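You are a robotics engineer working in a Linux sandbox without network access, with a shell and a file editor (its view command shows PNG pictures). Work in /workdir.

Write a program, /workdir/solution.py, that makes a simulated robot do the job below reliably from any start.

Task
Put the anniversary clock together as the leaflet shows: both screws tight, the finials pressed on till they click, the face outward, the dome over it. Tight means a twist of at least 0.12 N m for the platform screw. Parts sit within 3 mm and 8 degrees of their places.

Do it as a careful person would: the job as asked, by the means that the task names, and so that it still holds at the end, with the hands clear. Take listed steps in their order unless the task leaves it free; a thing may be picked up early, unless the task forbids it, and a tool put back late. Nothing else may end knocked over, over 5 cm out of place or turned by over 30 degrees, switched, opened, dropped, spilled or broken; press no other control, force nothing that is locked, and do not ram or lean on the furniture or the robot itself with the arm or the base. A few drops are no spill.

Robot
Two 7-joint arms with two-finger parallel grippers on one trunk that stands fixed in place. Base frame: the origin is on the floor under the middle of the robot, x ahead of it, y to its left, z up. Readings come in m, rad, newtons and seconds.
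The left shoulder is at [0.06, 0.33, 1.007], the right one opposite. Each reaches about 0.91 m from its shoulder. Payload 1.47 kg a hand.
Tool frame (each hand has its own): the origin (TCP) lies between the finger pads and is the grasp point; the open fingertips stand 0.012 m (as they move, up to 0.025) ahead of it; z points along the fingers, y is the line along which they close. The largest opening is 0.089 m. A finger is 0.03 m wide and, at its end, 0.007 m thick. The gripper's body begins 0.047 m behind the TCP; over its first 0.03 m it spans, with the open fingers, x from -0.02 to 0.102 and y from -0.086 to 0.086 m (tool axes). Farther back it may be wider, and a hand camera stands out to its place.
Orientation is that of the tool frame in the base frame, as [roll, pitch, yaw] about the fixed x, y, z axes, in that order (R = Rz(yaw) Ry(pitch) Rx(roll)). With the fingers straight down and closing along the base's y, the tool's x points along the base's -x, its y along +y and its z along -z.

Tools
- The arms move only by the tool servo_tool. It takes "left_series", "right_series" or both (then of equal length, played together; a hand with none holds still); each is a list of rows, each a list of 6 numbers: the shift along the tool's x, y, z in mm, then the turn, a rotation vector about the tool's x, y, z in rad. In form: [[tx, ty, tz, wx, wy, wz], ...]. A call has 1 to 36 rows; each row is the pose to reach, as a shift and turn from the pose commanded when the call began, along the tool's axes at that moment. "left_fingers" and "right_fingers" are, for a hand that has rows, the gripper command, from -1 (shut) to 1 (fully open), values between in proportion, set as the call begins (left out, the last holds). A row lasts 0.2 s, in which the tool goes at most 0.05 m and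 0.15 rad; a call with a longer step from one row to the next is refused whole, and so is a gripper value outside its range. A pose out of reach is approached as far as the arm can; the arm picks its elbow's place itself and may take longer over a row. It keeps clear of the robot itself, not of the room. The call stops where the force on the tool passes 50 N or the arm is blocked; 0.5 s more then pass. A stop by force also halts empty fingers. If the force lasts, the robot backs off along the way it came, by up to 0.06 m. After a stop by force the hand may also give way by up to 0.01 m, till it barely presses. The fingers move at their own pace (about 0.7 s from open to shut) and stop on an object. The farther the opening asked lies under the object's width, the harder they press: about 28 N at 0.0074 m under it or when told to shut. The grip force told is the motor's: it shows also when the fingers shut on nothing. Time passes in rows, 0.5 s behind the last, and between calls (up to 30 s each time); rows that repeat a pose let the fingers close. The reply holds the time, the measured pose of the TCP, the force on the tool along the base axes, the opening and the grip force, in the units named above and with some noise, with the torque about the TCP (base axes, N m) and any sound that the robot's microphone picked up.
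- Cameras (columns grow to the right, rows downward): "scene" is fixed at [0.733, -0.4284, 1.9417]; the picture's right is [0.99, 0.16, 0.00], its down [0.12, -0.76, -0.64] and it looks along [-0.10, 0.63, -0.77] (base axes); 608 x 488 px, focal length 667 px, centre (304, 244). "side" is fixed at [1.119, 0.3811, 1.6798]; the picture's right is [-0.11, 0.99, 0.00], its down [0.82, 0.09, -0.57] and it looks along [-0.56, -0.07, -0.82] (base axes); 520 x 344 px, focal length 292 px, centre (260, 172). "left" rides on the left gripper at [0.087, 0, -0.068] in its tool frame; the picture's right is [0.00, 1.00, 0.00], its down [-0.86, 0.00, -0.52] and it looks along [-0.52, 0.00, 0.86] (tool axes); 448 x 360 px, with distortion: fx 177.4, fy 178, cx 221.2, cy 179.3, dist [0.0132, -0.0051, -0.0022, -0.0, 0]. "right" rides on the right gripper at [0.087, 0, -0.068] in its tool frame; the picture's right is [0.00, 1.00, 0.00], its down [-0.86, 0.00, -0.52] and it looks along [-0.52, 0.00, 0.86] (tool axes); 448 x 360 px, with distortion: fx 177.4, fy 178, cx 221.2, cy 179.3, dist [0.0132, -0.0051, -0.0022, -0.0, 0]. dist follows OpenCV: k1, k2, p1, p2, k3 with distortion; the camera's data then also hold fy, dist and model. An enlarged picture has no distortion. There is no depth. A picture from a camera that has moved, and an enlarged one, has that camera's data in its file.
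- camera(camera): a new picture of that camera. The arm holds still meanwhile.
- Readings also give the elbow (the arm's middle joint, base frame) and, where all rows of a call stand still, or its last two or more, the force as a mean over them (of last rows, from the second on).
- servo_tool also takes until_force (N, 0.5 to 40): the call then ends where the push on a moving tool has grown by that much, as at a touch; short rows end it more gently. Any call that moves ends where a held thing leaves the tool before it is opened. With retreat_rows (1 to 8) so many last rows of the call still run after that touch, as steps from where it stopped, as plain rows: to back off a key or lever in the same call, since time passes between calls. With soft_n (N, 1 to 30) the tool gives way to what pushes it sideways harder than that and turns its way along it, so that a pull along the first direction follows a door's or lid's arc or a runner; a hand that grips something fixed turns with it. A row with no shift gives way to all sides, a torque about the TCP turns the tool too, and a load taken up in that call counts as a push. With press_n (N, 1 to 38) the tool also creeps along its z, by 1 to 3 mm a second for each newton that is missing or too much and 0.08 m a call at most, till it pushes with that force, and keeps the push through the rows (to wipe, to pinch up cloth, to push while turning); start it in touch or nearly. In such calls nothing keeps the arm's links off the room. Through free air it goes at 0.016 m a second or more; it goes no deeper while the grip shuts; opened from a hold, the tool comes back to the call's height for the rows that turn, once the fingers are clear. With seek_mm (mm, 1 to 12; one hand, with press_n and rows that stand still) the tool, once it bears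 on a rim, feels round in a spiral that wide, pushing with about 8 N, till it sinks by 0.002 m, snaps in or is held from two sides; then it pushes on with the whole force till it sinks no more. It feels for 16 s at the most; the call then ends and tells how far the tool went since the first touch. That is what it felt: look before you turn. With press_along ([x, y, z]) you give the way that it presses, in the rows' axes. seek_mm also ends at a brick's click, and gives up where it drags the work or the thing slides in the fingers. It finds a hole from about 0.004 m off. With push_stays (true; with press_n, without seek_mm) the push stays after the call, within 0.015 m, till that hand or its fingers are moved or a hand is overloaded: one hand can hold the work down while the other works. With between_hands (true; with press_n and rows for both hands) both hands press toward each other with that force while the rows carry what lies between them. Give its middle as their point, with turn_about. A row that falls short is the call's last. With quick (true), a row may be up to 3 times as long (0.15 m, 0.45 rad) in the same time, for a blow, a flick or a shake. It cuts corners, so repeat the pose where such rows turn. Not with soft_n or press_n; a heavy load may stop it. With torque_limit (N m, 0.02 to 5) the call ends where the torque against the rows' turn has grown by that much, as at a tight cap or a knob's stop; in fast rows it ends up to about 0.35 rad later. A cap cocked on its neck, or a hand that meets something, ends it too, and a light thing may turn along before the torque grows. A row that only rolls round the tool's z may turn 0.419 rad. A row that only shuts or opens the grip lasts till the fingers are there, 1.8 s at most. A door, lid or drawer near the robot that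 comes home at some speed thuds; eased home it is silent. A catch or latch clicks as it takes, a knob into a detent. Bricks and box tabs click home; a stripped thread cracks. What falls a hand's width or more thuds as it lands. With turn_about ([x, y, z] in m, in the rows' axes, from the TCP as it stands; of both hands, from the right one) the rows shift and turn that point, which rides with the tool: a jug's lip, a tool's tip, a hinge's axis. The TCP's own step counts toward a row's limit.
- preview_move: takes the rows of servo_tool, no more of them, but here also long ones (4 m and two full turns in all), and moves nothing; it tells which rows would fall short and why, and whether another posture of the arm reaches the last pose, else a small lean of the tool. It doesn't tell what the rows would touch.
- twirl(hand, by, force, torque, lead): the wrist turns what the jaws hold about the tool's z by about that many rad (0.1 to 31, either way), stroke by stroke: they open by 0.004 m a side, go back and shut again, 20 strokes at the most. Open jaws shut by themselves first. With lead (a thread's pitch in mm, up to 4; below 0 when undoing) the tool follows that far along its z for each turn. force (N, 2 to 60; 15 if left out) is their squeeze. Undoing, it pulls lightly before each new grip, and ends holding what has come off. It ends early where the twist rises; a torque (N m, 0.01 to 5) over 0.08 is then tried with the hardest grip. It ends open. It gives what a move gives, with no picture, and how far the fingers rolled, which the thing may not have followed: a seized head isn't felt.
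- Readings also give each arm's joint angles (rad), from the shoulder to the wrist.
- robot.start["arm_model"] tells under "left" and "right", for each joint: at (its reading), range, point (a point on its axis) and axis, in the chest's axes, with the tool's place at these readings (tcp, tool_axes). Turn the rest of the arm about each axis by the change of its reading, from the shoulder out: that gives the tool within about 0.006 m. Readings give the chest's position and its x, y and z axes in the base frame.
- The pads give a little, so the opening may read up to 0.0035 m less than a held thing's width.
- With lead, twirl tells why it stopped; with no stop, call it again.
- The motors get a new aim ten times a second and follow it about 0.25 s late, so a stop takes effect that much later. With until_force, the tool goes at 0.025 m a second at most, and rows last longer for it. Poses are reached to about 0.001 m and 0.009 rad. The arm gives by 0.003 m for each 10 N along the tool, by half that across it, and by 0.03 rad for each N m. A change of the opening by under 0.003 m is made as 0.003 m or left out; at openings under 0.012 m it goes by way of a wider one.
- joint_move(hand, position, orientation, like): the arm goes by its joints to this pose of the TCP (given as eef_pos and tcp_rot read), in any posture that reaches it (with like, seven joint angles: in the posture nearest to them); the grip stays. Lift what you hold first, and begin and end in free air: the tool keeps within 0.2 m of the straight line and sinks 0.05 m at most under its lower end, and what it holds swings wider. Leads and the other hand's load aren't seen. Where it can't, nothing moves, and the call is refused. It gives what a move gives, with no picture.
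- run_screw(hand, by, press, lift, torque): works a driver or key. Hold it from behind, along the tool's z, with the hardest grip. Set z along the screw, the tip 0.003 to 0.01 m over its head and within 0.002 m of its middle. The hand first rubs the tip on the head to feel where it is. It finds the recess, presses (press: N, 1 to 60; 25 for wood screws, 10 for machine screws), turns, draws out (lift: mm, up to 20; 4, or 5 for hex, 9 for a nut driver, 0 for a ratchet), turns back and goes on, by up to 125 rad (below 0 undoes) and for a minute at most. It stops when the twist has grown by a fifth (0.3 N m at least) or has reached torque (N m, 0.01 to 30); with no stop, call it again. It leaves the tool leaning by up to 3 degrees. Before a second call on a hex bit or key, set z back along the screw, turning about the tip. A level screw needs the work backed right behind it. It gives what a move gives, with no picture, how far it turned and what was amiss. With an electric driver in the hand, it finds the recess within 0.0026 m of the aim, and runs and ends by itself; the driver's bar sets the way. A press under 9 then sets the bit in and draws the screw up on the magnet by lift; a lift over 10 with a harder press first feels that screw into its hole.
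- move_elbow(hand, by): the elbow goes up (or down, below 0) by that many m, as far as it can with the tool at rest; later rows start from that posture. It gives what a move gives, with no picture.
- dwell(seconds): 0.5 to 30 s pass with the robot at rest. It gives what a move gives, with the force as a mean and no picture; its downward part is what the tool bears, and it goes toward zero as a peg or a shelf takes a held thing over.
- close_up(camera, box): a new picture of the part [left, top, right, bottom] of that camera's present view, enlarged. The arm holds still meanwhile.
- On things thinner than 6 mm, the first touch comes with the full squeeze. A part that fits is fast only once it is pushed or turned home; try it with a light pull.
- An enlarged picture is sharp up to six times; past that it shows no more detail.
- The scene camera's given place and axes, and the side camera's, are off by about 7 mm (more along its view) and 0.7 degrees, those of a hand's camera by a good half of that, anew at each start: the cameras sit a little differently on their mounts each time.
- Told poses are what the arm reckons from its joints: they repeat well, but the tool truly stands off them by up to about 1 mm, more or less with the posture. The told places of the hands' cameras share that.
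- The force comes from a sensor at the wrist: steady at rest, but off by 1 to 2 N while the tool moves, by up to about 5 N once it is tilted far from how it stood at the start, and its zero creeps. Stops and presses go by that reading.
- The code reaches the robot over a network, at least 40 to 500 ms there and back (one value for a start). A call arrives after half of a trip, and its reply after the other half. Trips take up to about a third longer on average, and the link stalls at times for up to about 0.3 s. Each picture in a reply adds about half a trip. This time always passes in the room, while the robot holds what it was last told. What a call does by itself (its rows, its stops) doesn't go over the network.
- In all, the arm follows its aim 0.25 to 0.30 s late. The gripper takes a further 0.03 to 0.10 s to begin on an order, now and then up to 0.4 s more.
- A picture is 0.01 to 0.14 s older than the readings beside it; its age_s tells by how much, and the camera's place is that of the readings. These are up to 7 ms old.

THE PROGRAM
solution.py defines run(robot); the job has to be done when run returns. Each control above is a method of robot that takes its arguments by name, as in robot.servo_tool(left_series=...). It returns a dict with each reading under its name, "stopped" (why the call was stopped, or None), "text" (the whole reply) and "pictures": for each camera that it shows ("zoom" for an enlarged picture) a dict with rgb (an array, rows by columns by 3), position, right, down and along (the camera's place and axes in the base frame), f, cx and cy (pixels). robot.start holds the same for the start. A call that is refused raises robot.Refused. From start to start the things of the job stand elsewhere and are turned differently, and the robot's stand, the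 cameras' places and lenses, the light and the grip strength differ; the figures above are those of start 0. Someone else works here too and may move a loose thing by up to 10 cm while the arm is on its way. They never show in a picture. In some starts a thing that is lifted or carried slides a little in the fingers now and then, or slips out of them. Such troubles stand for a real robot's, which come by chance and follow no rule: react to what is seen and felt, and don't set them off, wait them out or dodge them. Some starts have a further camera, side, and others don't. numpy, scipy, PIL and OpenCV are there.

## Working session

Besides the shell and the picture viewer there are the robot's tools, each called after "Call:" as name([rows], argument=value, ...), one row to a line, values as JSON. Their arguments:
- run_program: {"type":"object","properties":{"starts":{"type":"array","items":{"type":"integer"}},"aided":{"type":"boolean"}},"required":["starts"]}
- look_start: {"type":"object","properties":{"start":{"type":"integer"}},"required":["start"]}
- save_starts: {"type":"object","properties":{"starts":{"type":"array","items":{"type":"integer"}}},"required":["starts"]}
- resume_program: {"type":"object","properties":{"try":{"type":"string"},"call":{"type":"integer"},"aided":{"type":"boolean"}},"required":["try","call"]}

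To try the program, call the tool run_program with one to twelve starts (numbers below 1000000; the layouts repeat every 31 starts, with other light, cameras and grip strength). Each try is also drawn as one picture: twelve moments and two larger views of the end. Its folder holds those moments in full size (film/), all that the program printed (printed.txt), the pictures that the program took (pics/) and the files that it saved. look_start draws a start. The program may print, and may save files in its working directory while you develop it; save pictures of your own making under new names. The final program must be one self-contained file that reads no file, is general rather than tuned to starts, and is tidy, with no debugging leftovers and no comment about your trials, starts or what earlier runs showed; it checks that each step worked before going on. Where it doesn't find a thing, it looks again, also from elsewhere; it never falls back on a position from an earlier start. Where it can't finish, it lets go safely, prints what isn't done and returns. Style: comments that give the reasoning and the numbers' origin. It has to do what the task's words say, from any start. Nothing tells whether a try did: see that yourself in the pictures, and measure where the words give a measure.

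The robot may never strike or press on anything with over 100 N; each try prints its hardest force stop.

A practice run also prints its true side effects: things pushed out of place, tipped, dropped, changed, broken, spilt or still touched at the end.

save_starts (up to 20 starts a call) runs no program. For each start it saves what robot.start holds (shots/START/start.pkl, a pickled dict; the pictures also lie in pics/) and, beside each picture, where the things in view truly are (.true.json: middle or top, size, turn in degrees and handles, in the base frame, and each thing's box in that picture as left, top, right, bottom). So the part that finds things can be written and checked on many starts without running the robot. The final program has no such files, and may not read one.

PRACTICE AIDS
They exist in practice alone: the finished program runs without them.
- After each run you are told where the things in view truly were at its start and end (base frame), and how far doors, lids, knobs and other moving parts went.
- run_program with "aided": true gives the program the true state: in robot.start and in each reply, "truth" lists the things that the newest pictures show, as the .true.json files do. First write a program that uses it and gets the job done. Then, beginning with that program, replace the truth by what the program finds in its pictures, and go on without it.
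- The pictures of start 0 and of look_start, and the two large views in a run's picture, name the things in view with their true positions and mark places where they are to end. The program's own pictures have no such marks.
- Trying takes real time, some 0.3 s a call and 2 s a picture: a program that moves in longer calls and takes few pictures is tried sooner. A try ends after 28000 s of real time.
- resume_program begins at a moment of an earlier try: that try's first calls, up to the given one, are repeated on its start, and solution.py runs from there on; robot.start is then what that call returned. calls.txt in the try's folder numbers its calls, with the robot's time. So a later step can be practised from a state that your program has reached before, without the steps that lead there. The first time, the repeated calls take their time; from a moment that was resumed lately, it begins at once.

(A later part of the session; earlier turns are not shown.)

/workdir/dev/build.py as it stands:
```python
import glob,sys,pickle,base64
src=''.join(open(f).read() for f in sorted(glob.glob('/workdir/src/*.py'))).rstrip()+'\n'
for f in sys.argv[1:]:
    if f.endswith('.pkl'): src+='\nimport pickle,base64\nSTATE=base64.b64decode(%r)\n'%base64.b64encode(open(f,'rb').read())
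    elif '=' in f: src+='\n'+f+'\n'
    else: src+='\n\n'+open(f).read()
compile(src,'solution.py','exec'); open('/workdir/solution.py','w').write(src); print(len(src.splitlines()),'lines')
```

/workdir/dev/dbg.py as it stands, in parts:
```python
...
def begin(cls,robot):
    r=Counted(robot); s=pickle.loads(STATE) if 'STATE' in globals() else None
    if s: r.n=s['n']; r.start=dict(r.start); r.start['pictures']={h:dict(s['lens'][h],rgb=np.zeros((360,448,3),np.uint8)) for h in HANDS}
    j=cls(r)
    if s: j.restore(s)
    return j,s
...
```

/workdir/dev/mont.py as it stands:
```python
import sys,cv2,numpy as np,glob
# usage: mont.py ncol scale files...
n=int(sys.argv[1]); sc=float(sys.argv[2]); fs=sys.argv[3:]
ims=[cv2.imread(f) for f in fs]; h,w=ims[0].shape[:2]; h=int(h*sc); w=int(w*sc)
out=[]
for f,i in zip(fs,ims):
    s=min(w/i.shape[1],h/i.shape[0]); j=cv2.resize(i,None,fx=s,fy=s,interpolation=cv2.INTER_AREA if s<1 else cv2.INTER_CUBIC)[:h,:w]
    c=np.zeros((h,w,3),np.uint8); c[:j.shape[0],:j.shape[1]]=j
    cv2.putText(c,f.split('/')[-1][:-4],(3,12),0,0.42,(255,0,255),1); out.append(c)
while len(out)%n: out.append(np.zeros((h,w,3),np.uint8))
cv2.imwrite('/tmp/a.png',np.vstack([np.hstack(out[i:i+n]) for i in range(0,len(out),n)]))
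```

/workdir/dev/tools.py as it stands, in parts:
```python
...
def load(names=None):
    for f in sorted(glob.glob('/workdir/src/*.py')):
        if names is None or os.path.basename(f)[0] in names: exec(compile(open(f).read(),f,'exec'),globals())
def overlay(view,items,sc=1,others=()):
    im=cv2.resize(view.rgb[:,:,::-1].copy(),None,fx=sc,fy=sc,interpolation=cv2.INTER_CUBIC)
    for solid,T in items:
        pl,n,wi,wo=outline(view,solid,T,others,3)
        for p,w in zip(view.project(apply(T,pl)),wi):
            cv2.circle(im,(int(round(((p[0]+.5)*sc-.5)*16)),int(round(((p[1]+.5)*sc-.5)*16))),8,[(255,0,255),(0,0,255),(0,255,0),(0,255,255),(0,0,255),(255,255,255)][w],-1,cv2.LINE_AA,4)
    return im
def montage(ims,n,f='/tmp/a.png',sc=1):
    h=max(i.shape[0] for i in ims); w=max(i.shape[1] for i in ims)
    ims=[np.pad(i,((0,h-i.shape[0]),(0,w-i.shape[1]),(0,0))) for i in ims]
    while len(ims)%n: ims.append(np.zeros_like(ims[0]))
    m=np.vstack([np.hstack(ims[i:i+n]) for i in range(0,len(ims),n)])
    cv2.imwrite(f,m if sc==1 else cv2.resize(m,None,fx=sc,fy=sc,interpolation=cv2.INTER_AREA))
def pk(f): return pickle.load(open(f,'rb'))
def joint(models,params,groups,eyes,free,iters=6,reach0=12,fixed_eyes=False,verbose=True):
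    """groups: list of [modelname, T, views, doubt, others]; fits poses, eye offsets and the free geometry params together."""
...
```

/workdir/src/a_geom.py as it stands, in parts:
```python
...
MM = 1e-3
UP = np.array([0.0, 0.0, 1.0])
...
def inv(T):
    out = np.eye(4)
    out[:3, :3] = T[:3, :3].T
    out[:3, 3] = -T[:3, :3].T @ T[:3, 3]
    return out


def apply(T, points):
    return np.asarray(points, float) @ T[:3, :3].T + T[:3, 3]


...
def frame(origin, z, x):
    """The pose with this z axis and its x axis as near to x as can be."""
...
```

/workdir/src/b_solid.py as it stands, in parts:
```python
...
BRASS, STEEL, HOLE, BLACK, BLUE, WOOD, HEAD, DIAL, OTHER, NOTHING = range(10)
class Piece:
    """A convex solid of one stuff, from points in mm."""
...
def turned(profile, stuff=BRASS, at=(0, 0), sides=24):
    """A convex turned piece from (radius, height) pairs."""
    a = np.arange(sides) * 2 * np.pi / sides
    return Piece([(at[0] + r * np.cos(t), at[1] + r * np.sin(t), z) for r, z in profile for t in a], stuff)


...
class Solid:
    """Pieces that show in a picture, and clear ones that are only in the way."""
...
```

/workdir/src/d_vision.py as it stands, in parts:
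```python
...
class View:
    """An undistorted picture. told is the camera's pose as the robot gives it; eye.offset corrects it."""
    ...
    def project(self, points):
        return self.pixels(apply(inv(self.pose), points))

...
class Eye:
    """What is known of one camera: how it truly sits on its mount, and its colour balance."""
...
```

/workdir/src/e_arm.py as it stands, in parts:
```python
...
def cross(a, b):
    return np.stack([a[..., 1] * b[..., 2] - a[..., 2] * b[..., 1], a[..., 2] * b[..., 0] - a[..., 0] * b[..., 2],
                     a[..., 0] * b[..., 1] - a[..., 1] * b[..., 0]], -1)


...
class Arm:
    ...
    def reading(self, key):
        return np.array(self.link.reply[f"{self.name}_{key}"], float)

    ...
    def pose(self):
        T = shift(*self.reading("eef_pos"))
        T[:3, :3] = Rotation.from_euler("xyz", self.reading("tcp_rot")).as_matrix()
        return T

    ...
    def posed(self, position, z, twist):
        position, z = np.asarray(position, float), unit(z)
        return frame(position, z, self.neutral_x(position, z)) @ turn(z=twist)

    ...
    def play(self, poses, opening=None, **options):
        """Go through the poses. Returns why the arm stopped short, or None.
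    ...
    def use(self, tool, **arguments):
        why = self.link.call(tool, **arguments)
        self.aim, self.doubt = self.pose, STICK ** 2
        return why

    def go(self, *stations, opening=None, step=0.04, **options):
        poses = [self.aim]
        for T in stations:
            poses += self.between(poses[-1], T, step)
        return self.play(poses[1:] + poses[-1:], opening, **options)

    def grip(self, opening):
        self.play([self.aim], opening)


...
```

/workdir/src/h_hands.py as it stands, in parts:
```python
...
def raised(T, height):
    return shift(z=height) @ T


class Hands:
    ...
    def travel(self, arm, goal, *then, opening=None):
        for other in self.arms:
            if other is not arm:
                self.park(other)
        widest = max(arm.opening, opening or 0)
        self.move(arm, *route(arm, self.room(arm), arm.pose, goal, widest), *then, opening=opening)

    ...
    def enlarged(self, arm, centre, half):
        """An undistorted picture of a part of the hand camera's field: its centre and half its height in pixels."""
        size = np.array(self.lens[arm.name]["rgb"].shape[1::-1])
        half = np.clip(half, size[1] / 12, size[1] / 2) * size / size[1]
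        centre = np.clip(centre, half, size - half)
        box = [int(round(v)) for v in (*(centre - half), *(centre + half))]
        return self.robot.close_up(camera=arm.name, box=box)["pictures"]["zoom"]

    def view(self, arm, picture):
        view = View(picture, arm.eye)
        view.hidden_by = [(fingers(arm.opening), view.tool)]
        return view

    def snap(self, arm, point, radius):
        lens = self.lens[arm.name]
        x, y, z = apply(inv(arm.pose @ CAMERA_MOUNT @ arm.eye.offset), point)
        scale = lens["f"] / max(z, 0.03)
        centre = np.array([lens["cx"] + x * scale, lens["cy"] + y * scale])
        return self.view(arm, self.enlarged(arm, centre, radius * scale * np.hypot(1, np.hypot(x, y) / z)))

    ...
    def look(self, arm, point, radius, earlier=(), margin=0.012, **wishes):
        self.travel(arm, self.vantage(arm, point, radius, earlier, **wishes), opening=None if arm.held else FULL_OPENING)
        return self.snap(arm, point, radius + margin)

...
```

Call:
resume_program(try="runs/022_start1", call=96, aided=true)

```text
start 1: the program ran to its end; ended at 392 s after 17 calls; force stops 0; side effects: none; picture: runs/025_start1/film.png
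truly, at the start (base frame, m): clock base middle [0.605, 0.03, 0.788], turned 75.0 degrees; pendulum middle [0.699, 0.225, 0.771], turned -103.0 degrees; pendulum weight middle [0.554, 0.402, 0.756], turned 38.0 degrees; pendulum weight middle [0.556, 0.458, 0.756], turned -72.0 degrees; pendulum weight middle [0.644, 0.371, 0.756], turned -66.0 degrees; pendulum weight middle [0.685, 0.451, 0.756], turned -96.0 degrees; pillar middle [0.66, 0.48, 0.781], turned -90.0 degrees; pillar middle [0.66, 0.42, 0.781], turned -90.0 degrees; platform middle [0.751, 0.485, 0.762], turned -68.0 degrees; clock movement middle [0.659, -0.34, 0.769], turned 31.0 degrees; clock face middle [0.765, 0.315, 0.776], turned -90.0 degrees; clear dome middle [0.721, -0.163, 0.845], turned -113.0 degrees; platform screw middle [0.58, -0.229, 0.752], turned 109.0 degrees; platform screw middle [0.539, -0.291, 0.744], turned 162.0 degrees; finial middle [0.8, -0.317, 0.754], turned -61.0 degrees; finial middle [0.868, -0.168, 0.746], turned 114.0 degrees
truly, at the end (base frame, m): clock base middle [0.604, 0.028, 0.788], turned 76.0 degrees; pendulum middle [0.603, 0.028, 0.797], turned -104.0 degrees; pendulum weight middle [0.554, 0.402, 0.756], turned 38.0 degrees; pendulum weight middle [0.556, 0.458, 0.756], turned -72.0 degrees; pillar middle [0.614, 0.069, 0.798], turned -119.0 degrees; pillar middle [0.593, -0.013, 0.798], turned -116.0 degrees; platform middle [0.604, 0.029, 0.837], turned -104.0 degrees; clock movement middle [0.659, -0.34, 0.769], turned 31.0 degrees; clock face middle [0.765, 0.315, 0.776], turned -90.0 degrees; clear dome middle [0.721, -0.163, 0.845], turned -113.0 degrees; platform screw middle [0.593, -0.012, 0.836], turned 69.0 degrees; platform screw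 middle [0.539, -0.291, 0.744], turned 162.0 degrees; finial middle [0.8, -0.317, 0.754], turned -149.0 degrees; finial middle [0.868, -0.168, 0.746], turned 114.0 degrees; stubby screwdriver middle [0.59, -0.16, 0.764], turned -90.0 degrees; clock board middle [0.68, -0.22, 0.75], turned -90.0 degrees
d [([0.594, -0.011, 0.839], 65.0, 0)] [ 0.59 -0.04 -0.91] 8.8 [0.08 0.04 0.  ] [ 0.3 -0.9  0.9] -0.209
   #84 twirl {'hand': 'right', 'by': 6.28, 'lead': 0.8, 'force': 20, 'torque': 0.2} -> {'stopped': None, 't': 214.3, 'fingers rolled': 6.283, 'strokes': 3}
e0 [([0.594, -0.011, 0.838], 64.0, 0)] [ 0.09 -0.24 -1.71] 14.7 [ 0.05  0.02 -0.01] [ 0.  -0.4  0. ] 2.855
   #86 twirl {'hand': 'right', 'by': 6.28, 'lead': 0.8, 'force': 20, 'torque': 0.2} -> {'stopped': None, 't': 241.0, 'fingers rolled': 6.283, 'strokes': 3}
e1 [([0.594, -0.011, 0.837], 64.0, 0)] [-0.21 -0.04 -2.51] 14.7 [0.08 0.02 0.  ] [ 0.1 -0.6  0.2] 2.936
   #88 twirl {'hand': 'right', 'by': 6.28, 'lead': 0.8, 'force': 20, 'torque': 0.2} -> {'stopped': None, 't': 276.7, 'fingers rolled': 6.283, 'strokes': 4}
e2 [([0.594, -0.011, 0.836], 64.0, 0)] [ 0.39 -1.24 -2.91] 14.7 [ 0.03  0.03 -0.02] [ 0.2 -0.3  0.1] 0.051
   #90 twirl {'hand': 'right', 'by': 6.28, 'lead': 0.8, 'force': 20, 'torque': 0.2} -> {'stopped': None, 't': 303.6, 'fingers rolled': 6.283, 'strokes': 4}
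e3 [([0.594, -0.011, 0.836], 70.0, 0)] [-0.21 -0.24 -3.91] 14.3 [ 0.04 -0.01  0.  ] [-0.1 -0.3  0.1] 0.065
   #92 twirl {'hand': 'right', 'by': 6.28, 'lead': 0.8, 'force': 20, 'torque': 0.2} -> {'stopped': None, 't': 348.5, 'fingers rolled': 6.283, 'strokes': 7}
e4 [([0.593, -0.012, 0.836], 68.0, 0)] [ 0.59 -0.24 -4.11] 15.0 [-0.01  0.04  0.  ] [ 0.3 -0.1  0. ] 0.058
   #94 twirl {'hand': 'right', 'by': 6.28, 'lead': 0.8, 'force': 20, 'torque': 0.2} -> {'stopped': 'it turns too hard, or the strokes slip, at about 0.12 N m', 't': 392.1, 'fingers rolled': 6.109, 'strokes': 7}
e5 [([0.593, -0.012, 0.836], 69.0, 0)] [-0.51 -1.04 -1.41] 14.7 [0.02 0.01 0.  ] [ 0.  -0.3  0. ] -0.101
```

```bash
cd /workdir && cat > dev/e1.py <<'E'
class Dev(Noting,Job): pass
def run(robot):
    j,s=begin(Dev,robot); arm=j.arms[1]
    G=raised(arm.pose,-.0025); c=apply(G,[0,0,.029])
    def pic(n,r=.018):
        v=j.snap(arm,c+[0,0,.005],r); cv2.imwrite(n+'.png',v.rgb[:,:,::-1])
        t=j.robot.truth; t=t['things'] if isinstance(t,dict) else t
        print(n,[(x['name'],x['yaw']) for x in t if x['name'] in('platform screw','clock base')][:2],(arm.pose[:3,3]-G[:3,3])*1000,'%.1f'%(arm.opening*1000),arm.reading('force'),arm.reading('finger_force'))
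    for press in (0,10,20,0):
        arm.go(raised(G,.004),opening=.015); arm.go(G,step=.002); arm.grip(0); pic('a%d'%press); out=['%.2f'%arm.reading('ft_torque')[2]]
        o=dict(press_n=press) if press else {}
        if press: arm.play([arm.aim]*5,push_stays=True,**o); out.append('pressed %.1f w%.1f'%((arm.pose[2,3]-G[2,3])*1000,arm.opening*1000))
        for k in range(10):
            arm.use('servo_tool',right_series=[[0,0,0,0,0,.05]],**o,**(dict(push_stays=True) if press else {})); out.append('%.2f'%arm.reading('ft_torque')[2])
        print('press',press,out); pic('b%d'%press)
        arm.grip(.015)
E
python dev/build.py dev/dbg.py dev/e1.py runs/022_start1/s0078_seat8.pkl; tail -3 runs/025_start1/calls.txt
```

```text
1467 lines
111 348.6 s close_up
112 392.1 s twirl
113 392.3 s close_up
```

Call:
resume_program(try="runs/025_start1", call=113, aided=true)

```text
start 1: the program ran to its end; ended at 457 s after 66 calls; force stops 0; side effects: none; picture: runs/026_start1/film.png
truly, at the start (base frame, m): clock base middle [0.605, 0.03, 0.788], turned 75.0 degrees; pendulum middle [0.699, 0.225, 0.771], turned -103.0 degrees; pendulum weight middle [0.554, 0.402, 0.756], turned 38.0 degrees; pendulum weight middle [0.556, 0.458, 0.756], turned -72.0 degrees; pendulum weight middle [0.644, 0.371, 0.756], turned -66.0 degrees; pendulum weight middle [0.685, 0.451, 0.756], turned -96.0 degrees; pillar middle [0.66, 0.48, 0.781], turned -90.0 degrees; pillar middle [0.66, 0.42, 0.781], turned -90.0 degrees; platform middle [0.751, 0.485, 0.762], turned -68.0 degrees; clock movement middle [0.659, -0.34, 0.769], turned 31.0 degrees; clock face middle [0.765, 0.315, 0.776], turned -90.0 degrees; clear dome middle [0.721, -0.163, 0.845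], turned -113.0 degrees; platform screw middle [0.58, -0.229, 0.752], turned 109.0 degrees; platform screw middle [0.539, -0.291, 0.744], turned 162.0 degrees; finial middle [0.8, -0.317, 0.754], turned -61.0 degrees; finial middle [0.868, -0.168, 0.746], turned 114.0 degrees
truly, at the end (base frame, m): clock base middle [0.604, 0.028, 0.788], turned 75.0 degrees; pendulum middle [0.603, 0.028, 0.797], turned -105.0 degrees; pendulum weight middle [0.554, 0.402, 0.756], turned 38.0 degrees; pendulum weight middle [0.556, 0.458, 0.756], turned -72.0 degrees; pillar middle [0.615, 0.069, 0.798], turned -119.0 degrees; pillar middle [0.593, -0.013, 0.798], turned -117.0 degrees; platform middle [0.604, 0.029, 0.837], turned -104.0 degrees; clock movement middle [0.659, -0.34, 0.769], turned 31.0 degrees; clock face middle [0.765, 0.315, 0.776], turned -90.0 degrees; clear dome middle [0.721, -0.163, 0.845], turned -113.0 degrees; platform screw middle [0.593, -0.012, 0.836], turned 65.0 degrees; platform screw middle [0.539, -0.291, 0.744], turned 162.0 degrees; finial middle [0.8, -0.317, 0.754], turned -149.0 degrees; finial middle [0.868, -0.168, 0.746], turned 114.0 degrees; stubby screwdriver middle [0.59, -0.16, 0.764], turned -90.0 degrees; clock board middle [0.68, -0.22, 0.75], turned -90.0 degrees
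a0 [('clock base', 76.0), ('platform screw', 69.0)] [ 0.1 -0.2  0.5] 8.8 [ 0.4 -0.7  0.2] 28.2
press 0 ['-0.01', '0.03', '0.07', '0.06', '0.08', '0.09', '0.05', '0.04', '0.06', '0.01', '0.01']
b0 [('clock base', 76.0), ('platform screw', 67.0)] [ 0.2 -0.3  0.5] 8.8 [-0.1 -0.2  0. ] 27.7
a10 [('clock base', 75.0), ('platform screw', 67.0)] [ 0.2 -0.1  0.2] 8.8 [ 0.2 -1.4  1.3] 27.5
press 10 ['-0.02', 'pressed 0.0 w8.8', '0.05', '0.03', '0.08', '0.08', '0.06', '0.09', '0.07', '0.05', '0.04', '0.06']
b10 [('clock base', 75.0), ('platform screw', 66.0)] [ 1.7  0.2 -0.1] 8.8 [-0.5 -2.8  9.3] 27.4
a20 [('clock base', 75.0), ('platform screw', 68.0)] [-0.5 -0.4  0.1] 8.8 [-1.2 -1.   5.1] 27.7
press 20 ['-0.02', 'pressed -0.1 w8.8', '0.04', '0.09', '0.07', '0.09', '0.11', '0.07', '0.08', '0.06', '0.05', '0.04']
b20 [('clock base', 75.0), ('platform screw', 65.0)] [ 1.7  0.2 -0.3] 8.8 [-6.6 -4.4 21.1] 28.0
a0 [('clock base', 75.0), ('platform screw', 65.0)] [ 0.2  0.2 -0.3] 8.8 [3.2 2.5 9.7] 8.7
press 0 ['0.00', '0.00', '0.02', '0.05', '0.03', '0.04', '0.03', '0.05', '0.02', '0.02', '0.04']
b0 [('clock base', 75.0), ('platform screw', 65.0)] [-0.9 -0.4 -0.2] 8.8 [-1.2  0.  11.9] 8.3
```

```bash
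cd /workdir
cat > dev/e1.py <<'E'
class Dev(Noting,Job): pass
def keep(j,v,name):
    cv2.imwrite(name+'.png',v.rgb[:,:,::-1]); pickle.dump(dict(rgb=v.rgb,f=v.f,c=v.centre,told=v.told,off=v.eye.offset,gains=v.eye.gains),open(name+'.pkl','wb'))
def run(robot):
    j,s=begin(Dev,robot); arm=j.arms[1]
    arm.go(raised(arm.pose,.05),opening=.089)
    c=np.array([.59,-.16,.764]); views=[]
    for k in range(4):
        views.append(j.look(arm,c,.05,views,slant=[.5,.9,.9,.3][k])); keep(j,views[-1],'drv%d'%k)
        keep(j,j.snap(arm,c+[0,-.04,0],.012),'tip%d'%k)
    c=np.array([.593,-.012,.838]); views=[]
    for k in range(2):
        views.append(j.look(arm,c,.005,views,margin=.004,slant=[.15,.7][k],distance=.125)); keep(j,views[-1],'scr%d'%k)
    c=np.array([.96,.19,.873]); views=[]
    for k in range(2):
        j.travel(arm,arm.posed([.5,.0-.2*k,1.1],[.5,.2+.2*k,-.6],0)); keep(j,j.view(arm,j.enlarged(arm,np.array([224,180]),180)),'leaf%d'%k)
E
python dev/build.py dev/dbg.py dev/e1.py runs/022_start1/s0078_seat8.pkl
```

```text
1467 lines
```

Call:
resume_program(try="runs/025_start1", call=113)

```text
start 1: the program ran to its end; ended at 427 s after 21 calls; force stops 0; side effects: none; picture: runs/027_start1/film.png
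truly, at the start (base frame, m): clock base middle [0.605, 0.03, 0.788], turned 75.0 degrees; pendulum middle [0.699, 0.225, 0.771], turned -103.0 degrees; pendulum weight middle [0.554, 0.402, 0.756], turned 38.0 degrees; pendulum weight middle [0.556, 0.458, 0.756], turned -72.0 degrees; pendulum weight middle [0.644, 0.371, 0.756], turned -66.0 degrees; pendulum weight middle [0.685, 0.451, 0.756], turned -96.0 degrees; pillar middle [0.66, 0.48, 0.781], turned -90.0 degrees; pillar middle [0.66, 0.42, 0.781], turned -90.0 degrees; platform middle [0.751, 0.485, 0.762], turned -68.0 degrees; clock movement middle [0.659, -0.34, 0.769], turned 31.0 degrees; clock face middle [0.765, 0.315, 0.776], turned -90.0 degrees; clear dome middle [0.721, -0.163, 0.845], turned -113.0 degrees; platform screw middle [0.58, -0.229, 0.752], turned 109.0 degrees; platform screw middle [0.539, -0.291, 0.744], turned 162.0 degrees; finial middle [0.8, -0.317, 0.754], turned -61.0 degrees; finial middle [0.868, -0.168, 0.746], turned 114.0 degrees
truly, at the end (base frame, m): clock base middle [0.604, 0.028, 0.788], turned 76.0 degrees; pendulum middle [0.603, 0.028, 0.797], turned -104.0 degrees; pendulum weight middle [0.554, 0.402, 0.756], turned 38.0 degrees; pendulum weight middle [0.556, 0.458, 0.756], turned -72.0 degrees; pendulum weight middle [0.644, 0.371, 0.756], turned -66.0 degrees; pendulum weight middle [0.685, 0.451, 0.756], turned -96.0 degrees; pillar middle [0.593, -0.013, 0.798], turned -116.0 degrees; platform middle [0.604, 0.029, 0.837], turned -104.0 degrees; clock movement middle [0.659, -0.34, 0.769], turned 31.0 degrees; clock face middle [0.765, 0.315, 0.776], turned -90.0 degrees; clear dome middle [0.721, -0.163, 0.845], turned -113.0 degrees; platform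 screw middle [0.539, -0.291, 0.744], turned 162.0 degrees; finial middle [0.8, -0.317, 0.754], turned -149.0 degrees; finial middle [0.868, -0.168, 0.746], turned 114.0 degrees; stubby screwdriver middle [0.59, -0.16, 0.764], turned -90.0 degrees; clock board middle [0.68, -0.22, 0.75], turned -90.0 degrees
```

```bash
cd /workdir && R=runs/027_start1; python dev/mont.py 4 0.85 $R/drv?.png $R/tip?.png $R/scr?.png $R/leaf?.png
```

```text
(no output)
```

View /tmp/a.png

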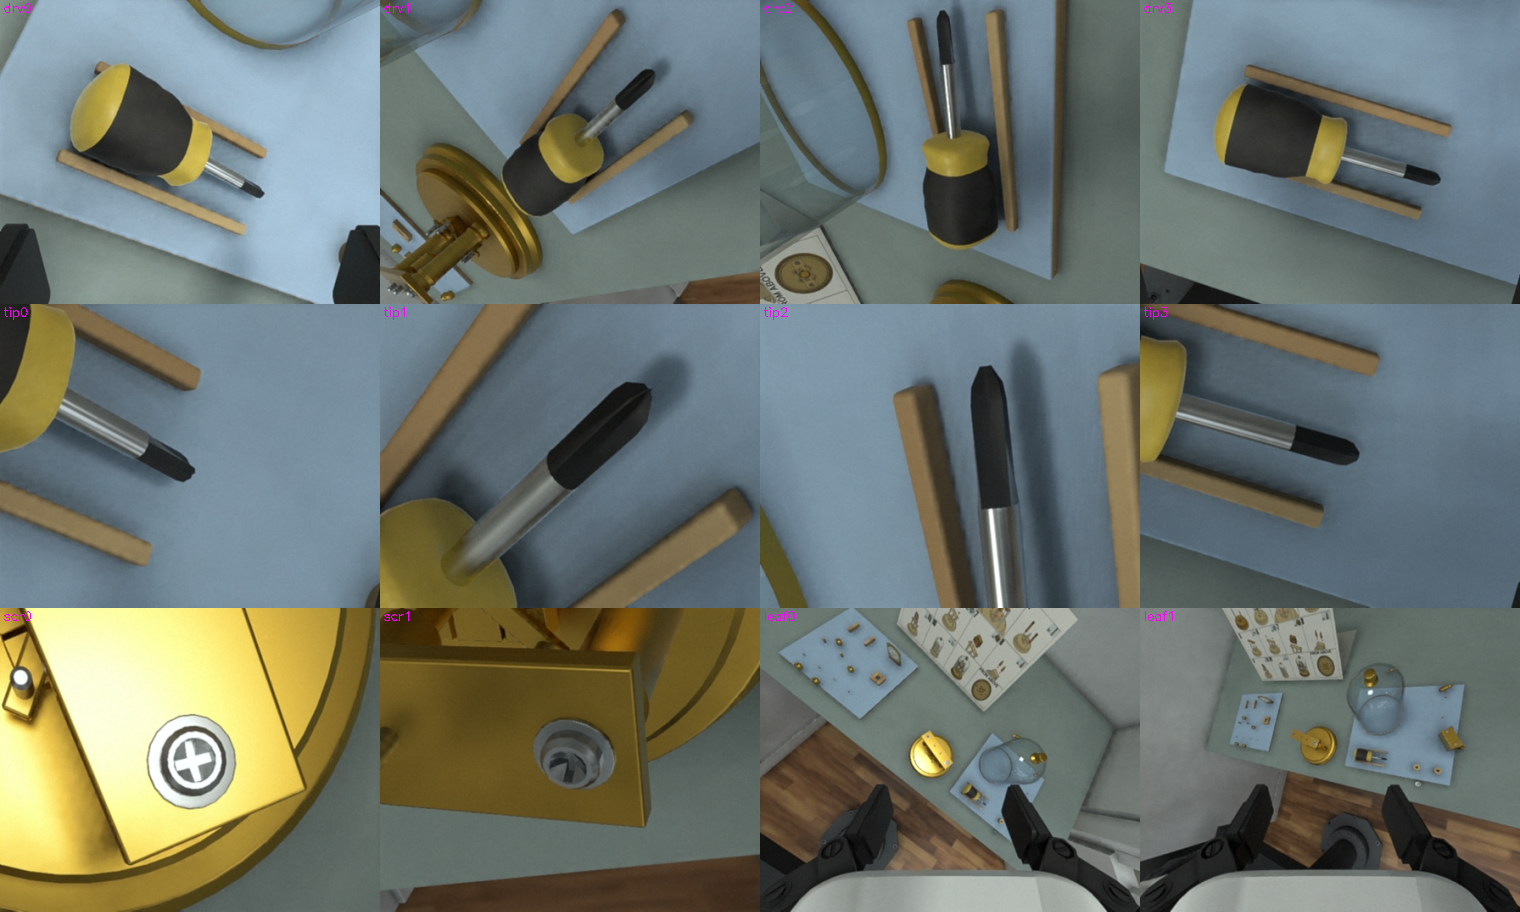

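```bash
cd /workdir && cat >> dev/tools.py <<'E'
def loadview(f,eye=None):
    d=pk(f); e=eye or Eye(); 
    if eye is None: e.offset,e.gains=d['off'],d['gains']
    T=d['told']; return View(dict(rgb=d['rgb'],f=d['f'],cx=d['c'][0],cy=d['c'][1],position=T[:3,3],along=T[:3,2],right=T[:3,0]),e)
def facing(v,T,xs,ys,ppm=8):
    """rectify on the plane through T's z axis that faces the camera; columns = z (mm), rows = across"""
    F=frame(T[:3,3],T[:3,2],np.cross(T[:3,2],v.pose[:3,3]-T[:3,3]))
    Z,X=np.meshgrid(np.arange(xs[0],xs[1],1/ppm),np.arange(ys[0],ys[1],1/ppm))
    uv=v.project(apply(F,np.stack([X,0*X,Z],-1)*MM)).astype(np.float32); im=cv2.remap(v.rgb[:,:,::-1].copy(),uv,None,cv2.INTER_CUBIC)
    for z in range(int(np.ceil(xs[0]/10))*10,xs[1],10):
        for x in range(int(np.ceil(ys[0]/5))*5,ys[1],5): cv2.circle(im,(int((z-xs[0])*ppm),int((x-ys[0])*ppm)),1,(0,0,255),-1)
        cv2.putText(im,str(z),(int((z-xs[0])*ppm),12),0,.4,(0,0,255))
    return im
E
cat > /tmp/t.py <<'E'
exec(open('/workdir/dev/tools.py').read()); load()
V=[loadview('/workdir/runs/027_start1/drv%d.pkl'%k) for k in range(4)]
T=frame([.59,-.2075,.7645],[0,1,0],UP)
for v in V: print(apply(inv(T),v.pose[:3,3])*1000)
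montage([facing(v,T,(-6,102),(-22,22),7) for v in V],2)
E
python /tmp/t.py
```

```text
[139.46702676 -44.67559994 110.90002217]
[ 98.10868314  -5.37271656 -79.31679496]
[ 100.6648258  -106.06779714  -16.87490748]
[188.50486319  60.44571403  33.41381114]
```

View /tmp/a.png

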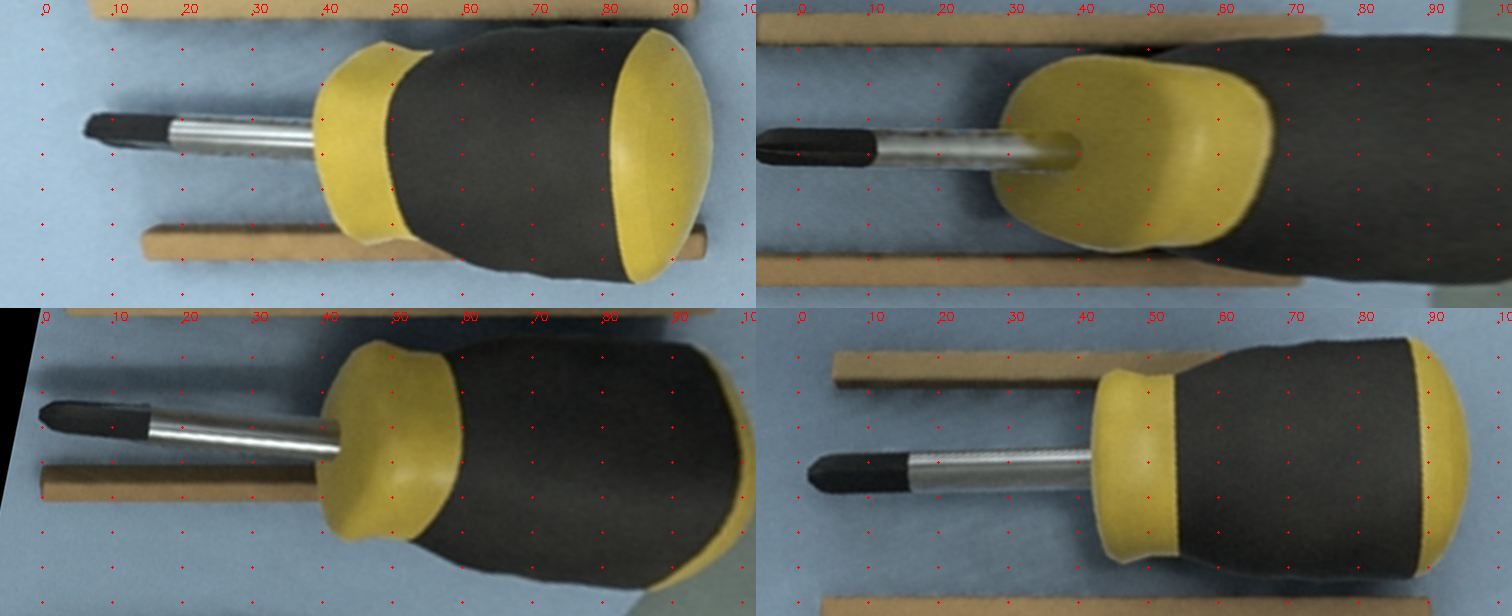

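```bash
cd /workdir && cat > /tmp/t.py <<'E'
exec(open('/workdir/dev/tools.py').read()); load()
e=loadview('/workdir/runs/027_start1/drv0.pkl').eye
V=[loadview('/workdir/runs/027_start1/%s%d.pkl'%(n,k),e) for n in ('drv','tip') for k in range(4)]
def M(p):
    a=np.arange(32)*np.pi/16; n=p['n']/10; 
    ring=np.c_[np.cos(a),np.sin(a)]; ring=ring/((np.abs(ring)**n).sum(1)**(1/n))[:,None]*[p['asp']/20,1]
    H=lambda prof,st:Piece([(r*x,r*y,z) for r,z in prof for x,y in ring],st)
    return Solid([turned([(1,0),(p['rt'],p['zt']),(p['rt'],p['z1'])],BLACK),turned([(p['rs'],p['z1']),(p['rs'],p['z2'])],STEEL),
      H([(p['c0'],p['z2']),(p['c1'],p['z2']+4.5),(p['c2'],p['z3'])],BRASS),H([(p['c2'],p['z3']),(p['g1'],64),(p['g2'],p['z4'])],BLACK),H([(p['g2'],p['z4']),(p['k1'],92),(5,95)],BRASS)])
p=dict(n=27,asp=18.3,rt=2.7,zt=4,z1=14.5,rs=2.8,z2=41,c0=12,c1=14,c2=13.5,z3=52.5,g1=16.5,g2=18,z4=86.5,k1=13)
T=frame([.5905,-.2062,.7585],[0,1,.07],UP)
g=[['d',T,V,np.array([.003]*3+[.1,.1,.1]),()]]
joint({'d':M},p,g,[e],[],iters=4,reach0=16,fixed_eyes=True)
joint({'d':M},p,g,[e],list(p),iters=8,reach0=8,fixed_eyes=True)
T=g[0][1]; print(T.round(4))
montage([overlay(v,[(M(p),T)]) for v in V],4,sc=.85)
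E
python /tmp/t.py
```

```text
median |res| px 1.36 n 957
  
median |res| px 1.06 n 1267
  n=26.20(0.51), asp=18.36(0.12), rt=2.86(0.03), zt=4.08(0.71), z1=15.18(0.09), rs=2.53(0.02), z2=42.84(0.09), c0=11.90(0.08), c1=14.03(0.05), c2=13.74(0.09), z3=54.48(0.09), g1=16.17(0.09), g2=17.97(0.10), z4=85.49(0.09), k1=12.83(0.14)
[[ 1.560e-01  9.877e-01  1.370e-02  5.892e-01]
 [-8.970e-02  4.000e-04  9.960e-01 -2.070e-01]
 [ 9.837e-01 -1.566e-01  8.860e-02  7.572e-01]
 [ 0.000e+00  0.000e+00  0.000e+00  1.000e+00]]
```

View /tmp/a.png

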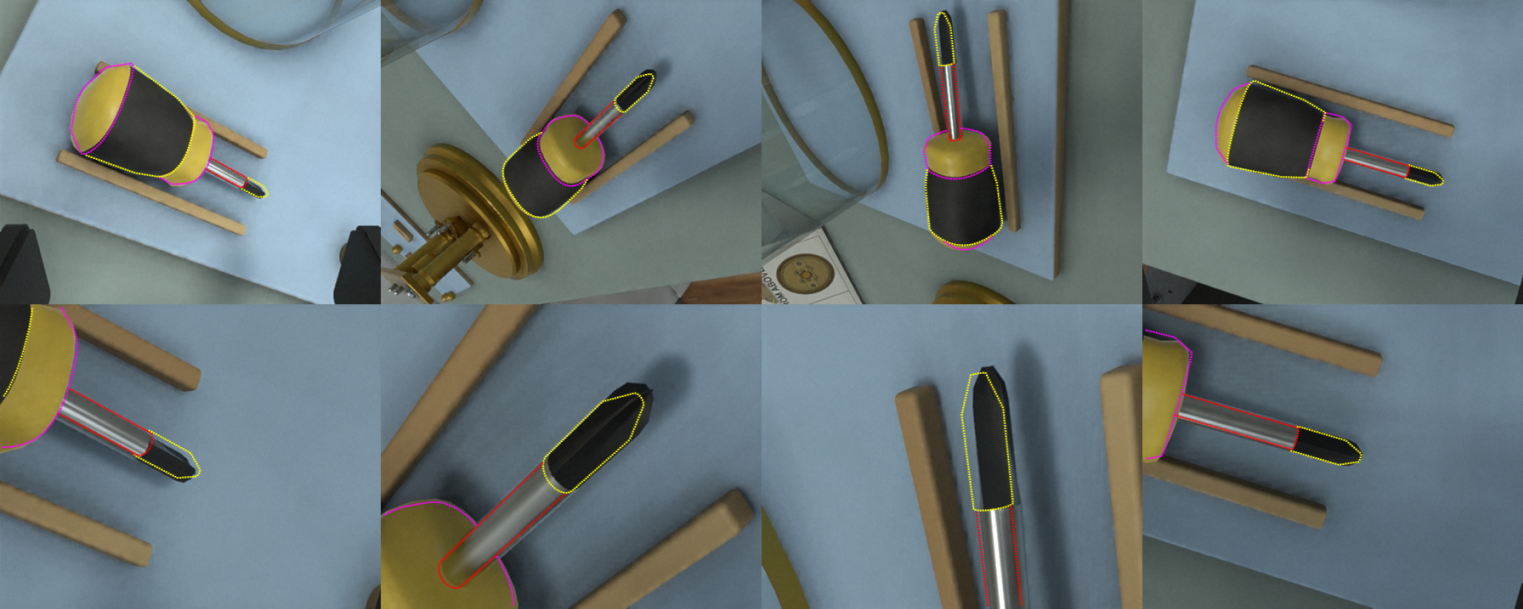

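```bash
cd /workdir && python - <<'E'
s=open('/tmp/t.py').read()
s=s.replace("(p['rs'],p['z2'])],STEEL)","(p['rs'],p['z2'])],OTHER)").replace("rs=2.8","rs=3.0").replace("iters=4,reach0=16,fixed_eyes=True)","iters=4,reach0=30,fixed_eyes=True); joint({'d':M},p,g,[e],[],iters=4,reach0=20,fixed_eyes=True)").replace("list(p),iters=8,reach0=8,fixed_eyes=True)","list(p),iters=8,reach0=12,fixed_eyes=True); joint({'d':M},p,g,[e],list(p),iters=8,reach0=12,fixed_eyes=True)")
open('/tmp/t.py','w').write(s)
E
python /tmp/t.py
```

```text
median |res| px 2.18 n 1037
  
median |res| px 1.76 n 929
  
median |res| px 0.79 n 1076
  n=28.02(0.50), asp=18.43(0.12), rt=2.82(0.02), zt=3.88(0.34), z1=16.00(0.05), rs=3.00(1.00), z2=43.84(0.07), c0=11.95(0.08), c1=14.36(0.05), c2=13.19(0.09), z3=54.87(0.06), g1=16.04(0.08), g2=17.39(0.09), z4=86.44(0.06), k1=13.12(0.13)
median |res| px 0.87 n 1075
  n=28.73(0.50), asp=18.53(0.11), rt=2.84(0.02), zt=3.86(0.32), z1=16.08(0.06), rs=3.00(1.00), z2=44.04(0.08), c0=12.02(0.08), c1=14.41(0.05), c2=13.17(0.08), z3=55.05(0.07), g1=15.78(0.08), g2=17.23(0.09), z4=86.56(0.07), k1=13.11(0.13)
[[ 0.1788  0.9838  0.012   0.589 ]
 [-0.1206  0.0098  0.9926 -0.2074]
 [ 0.9765 -0.1789  0.1205  0.7552]
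 [ 0.      0.      0.      1.    ]]
```

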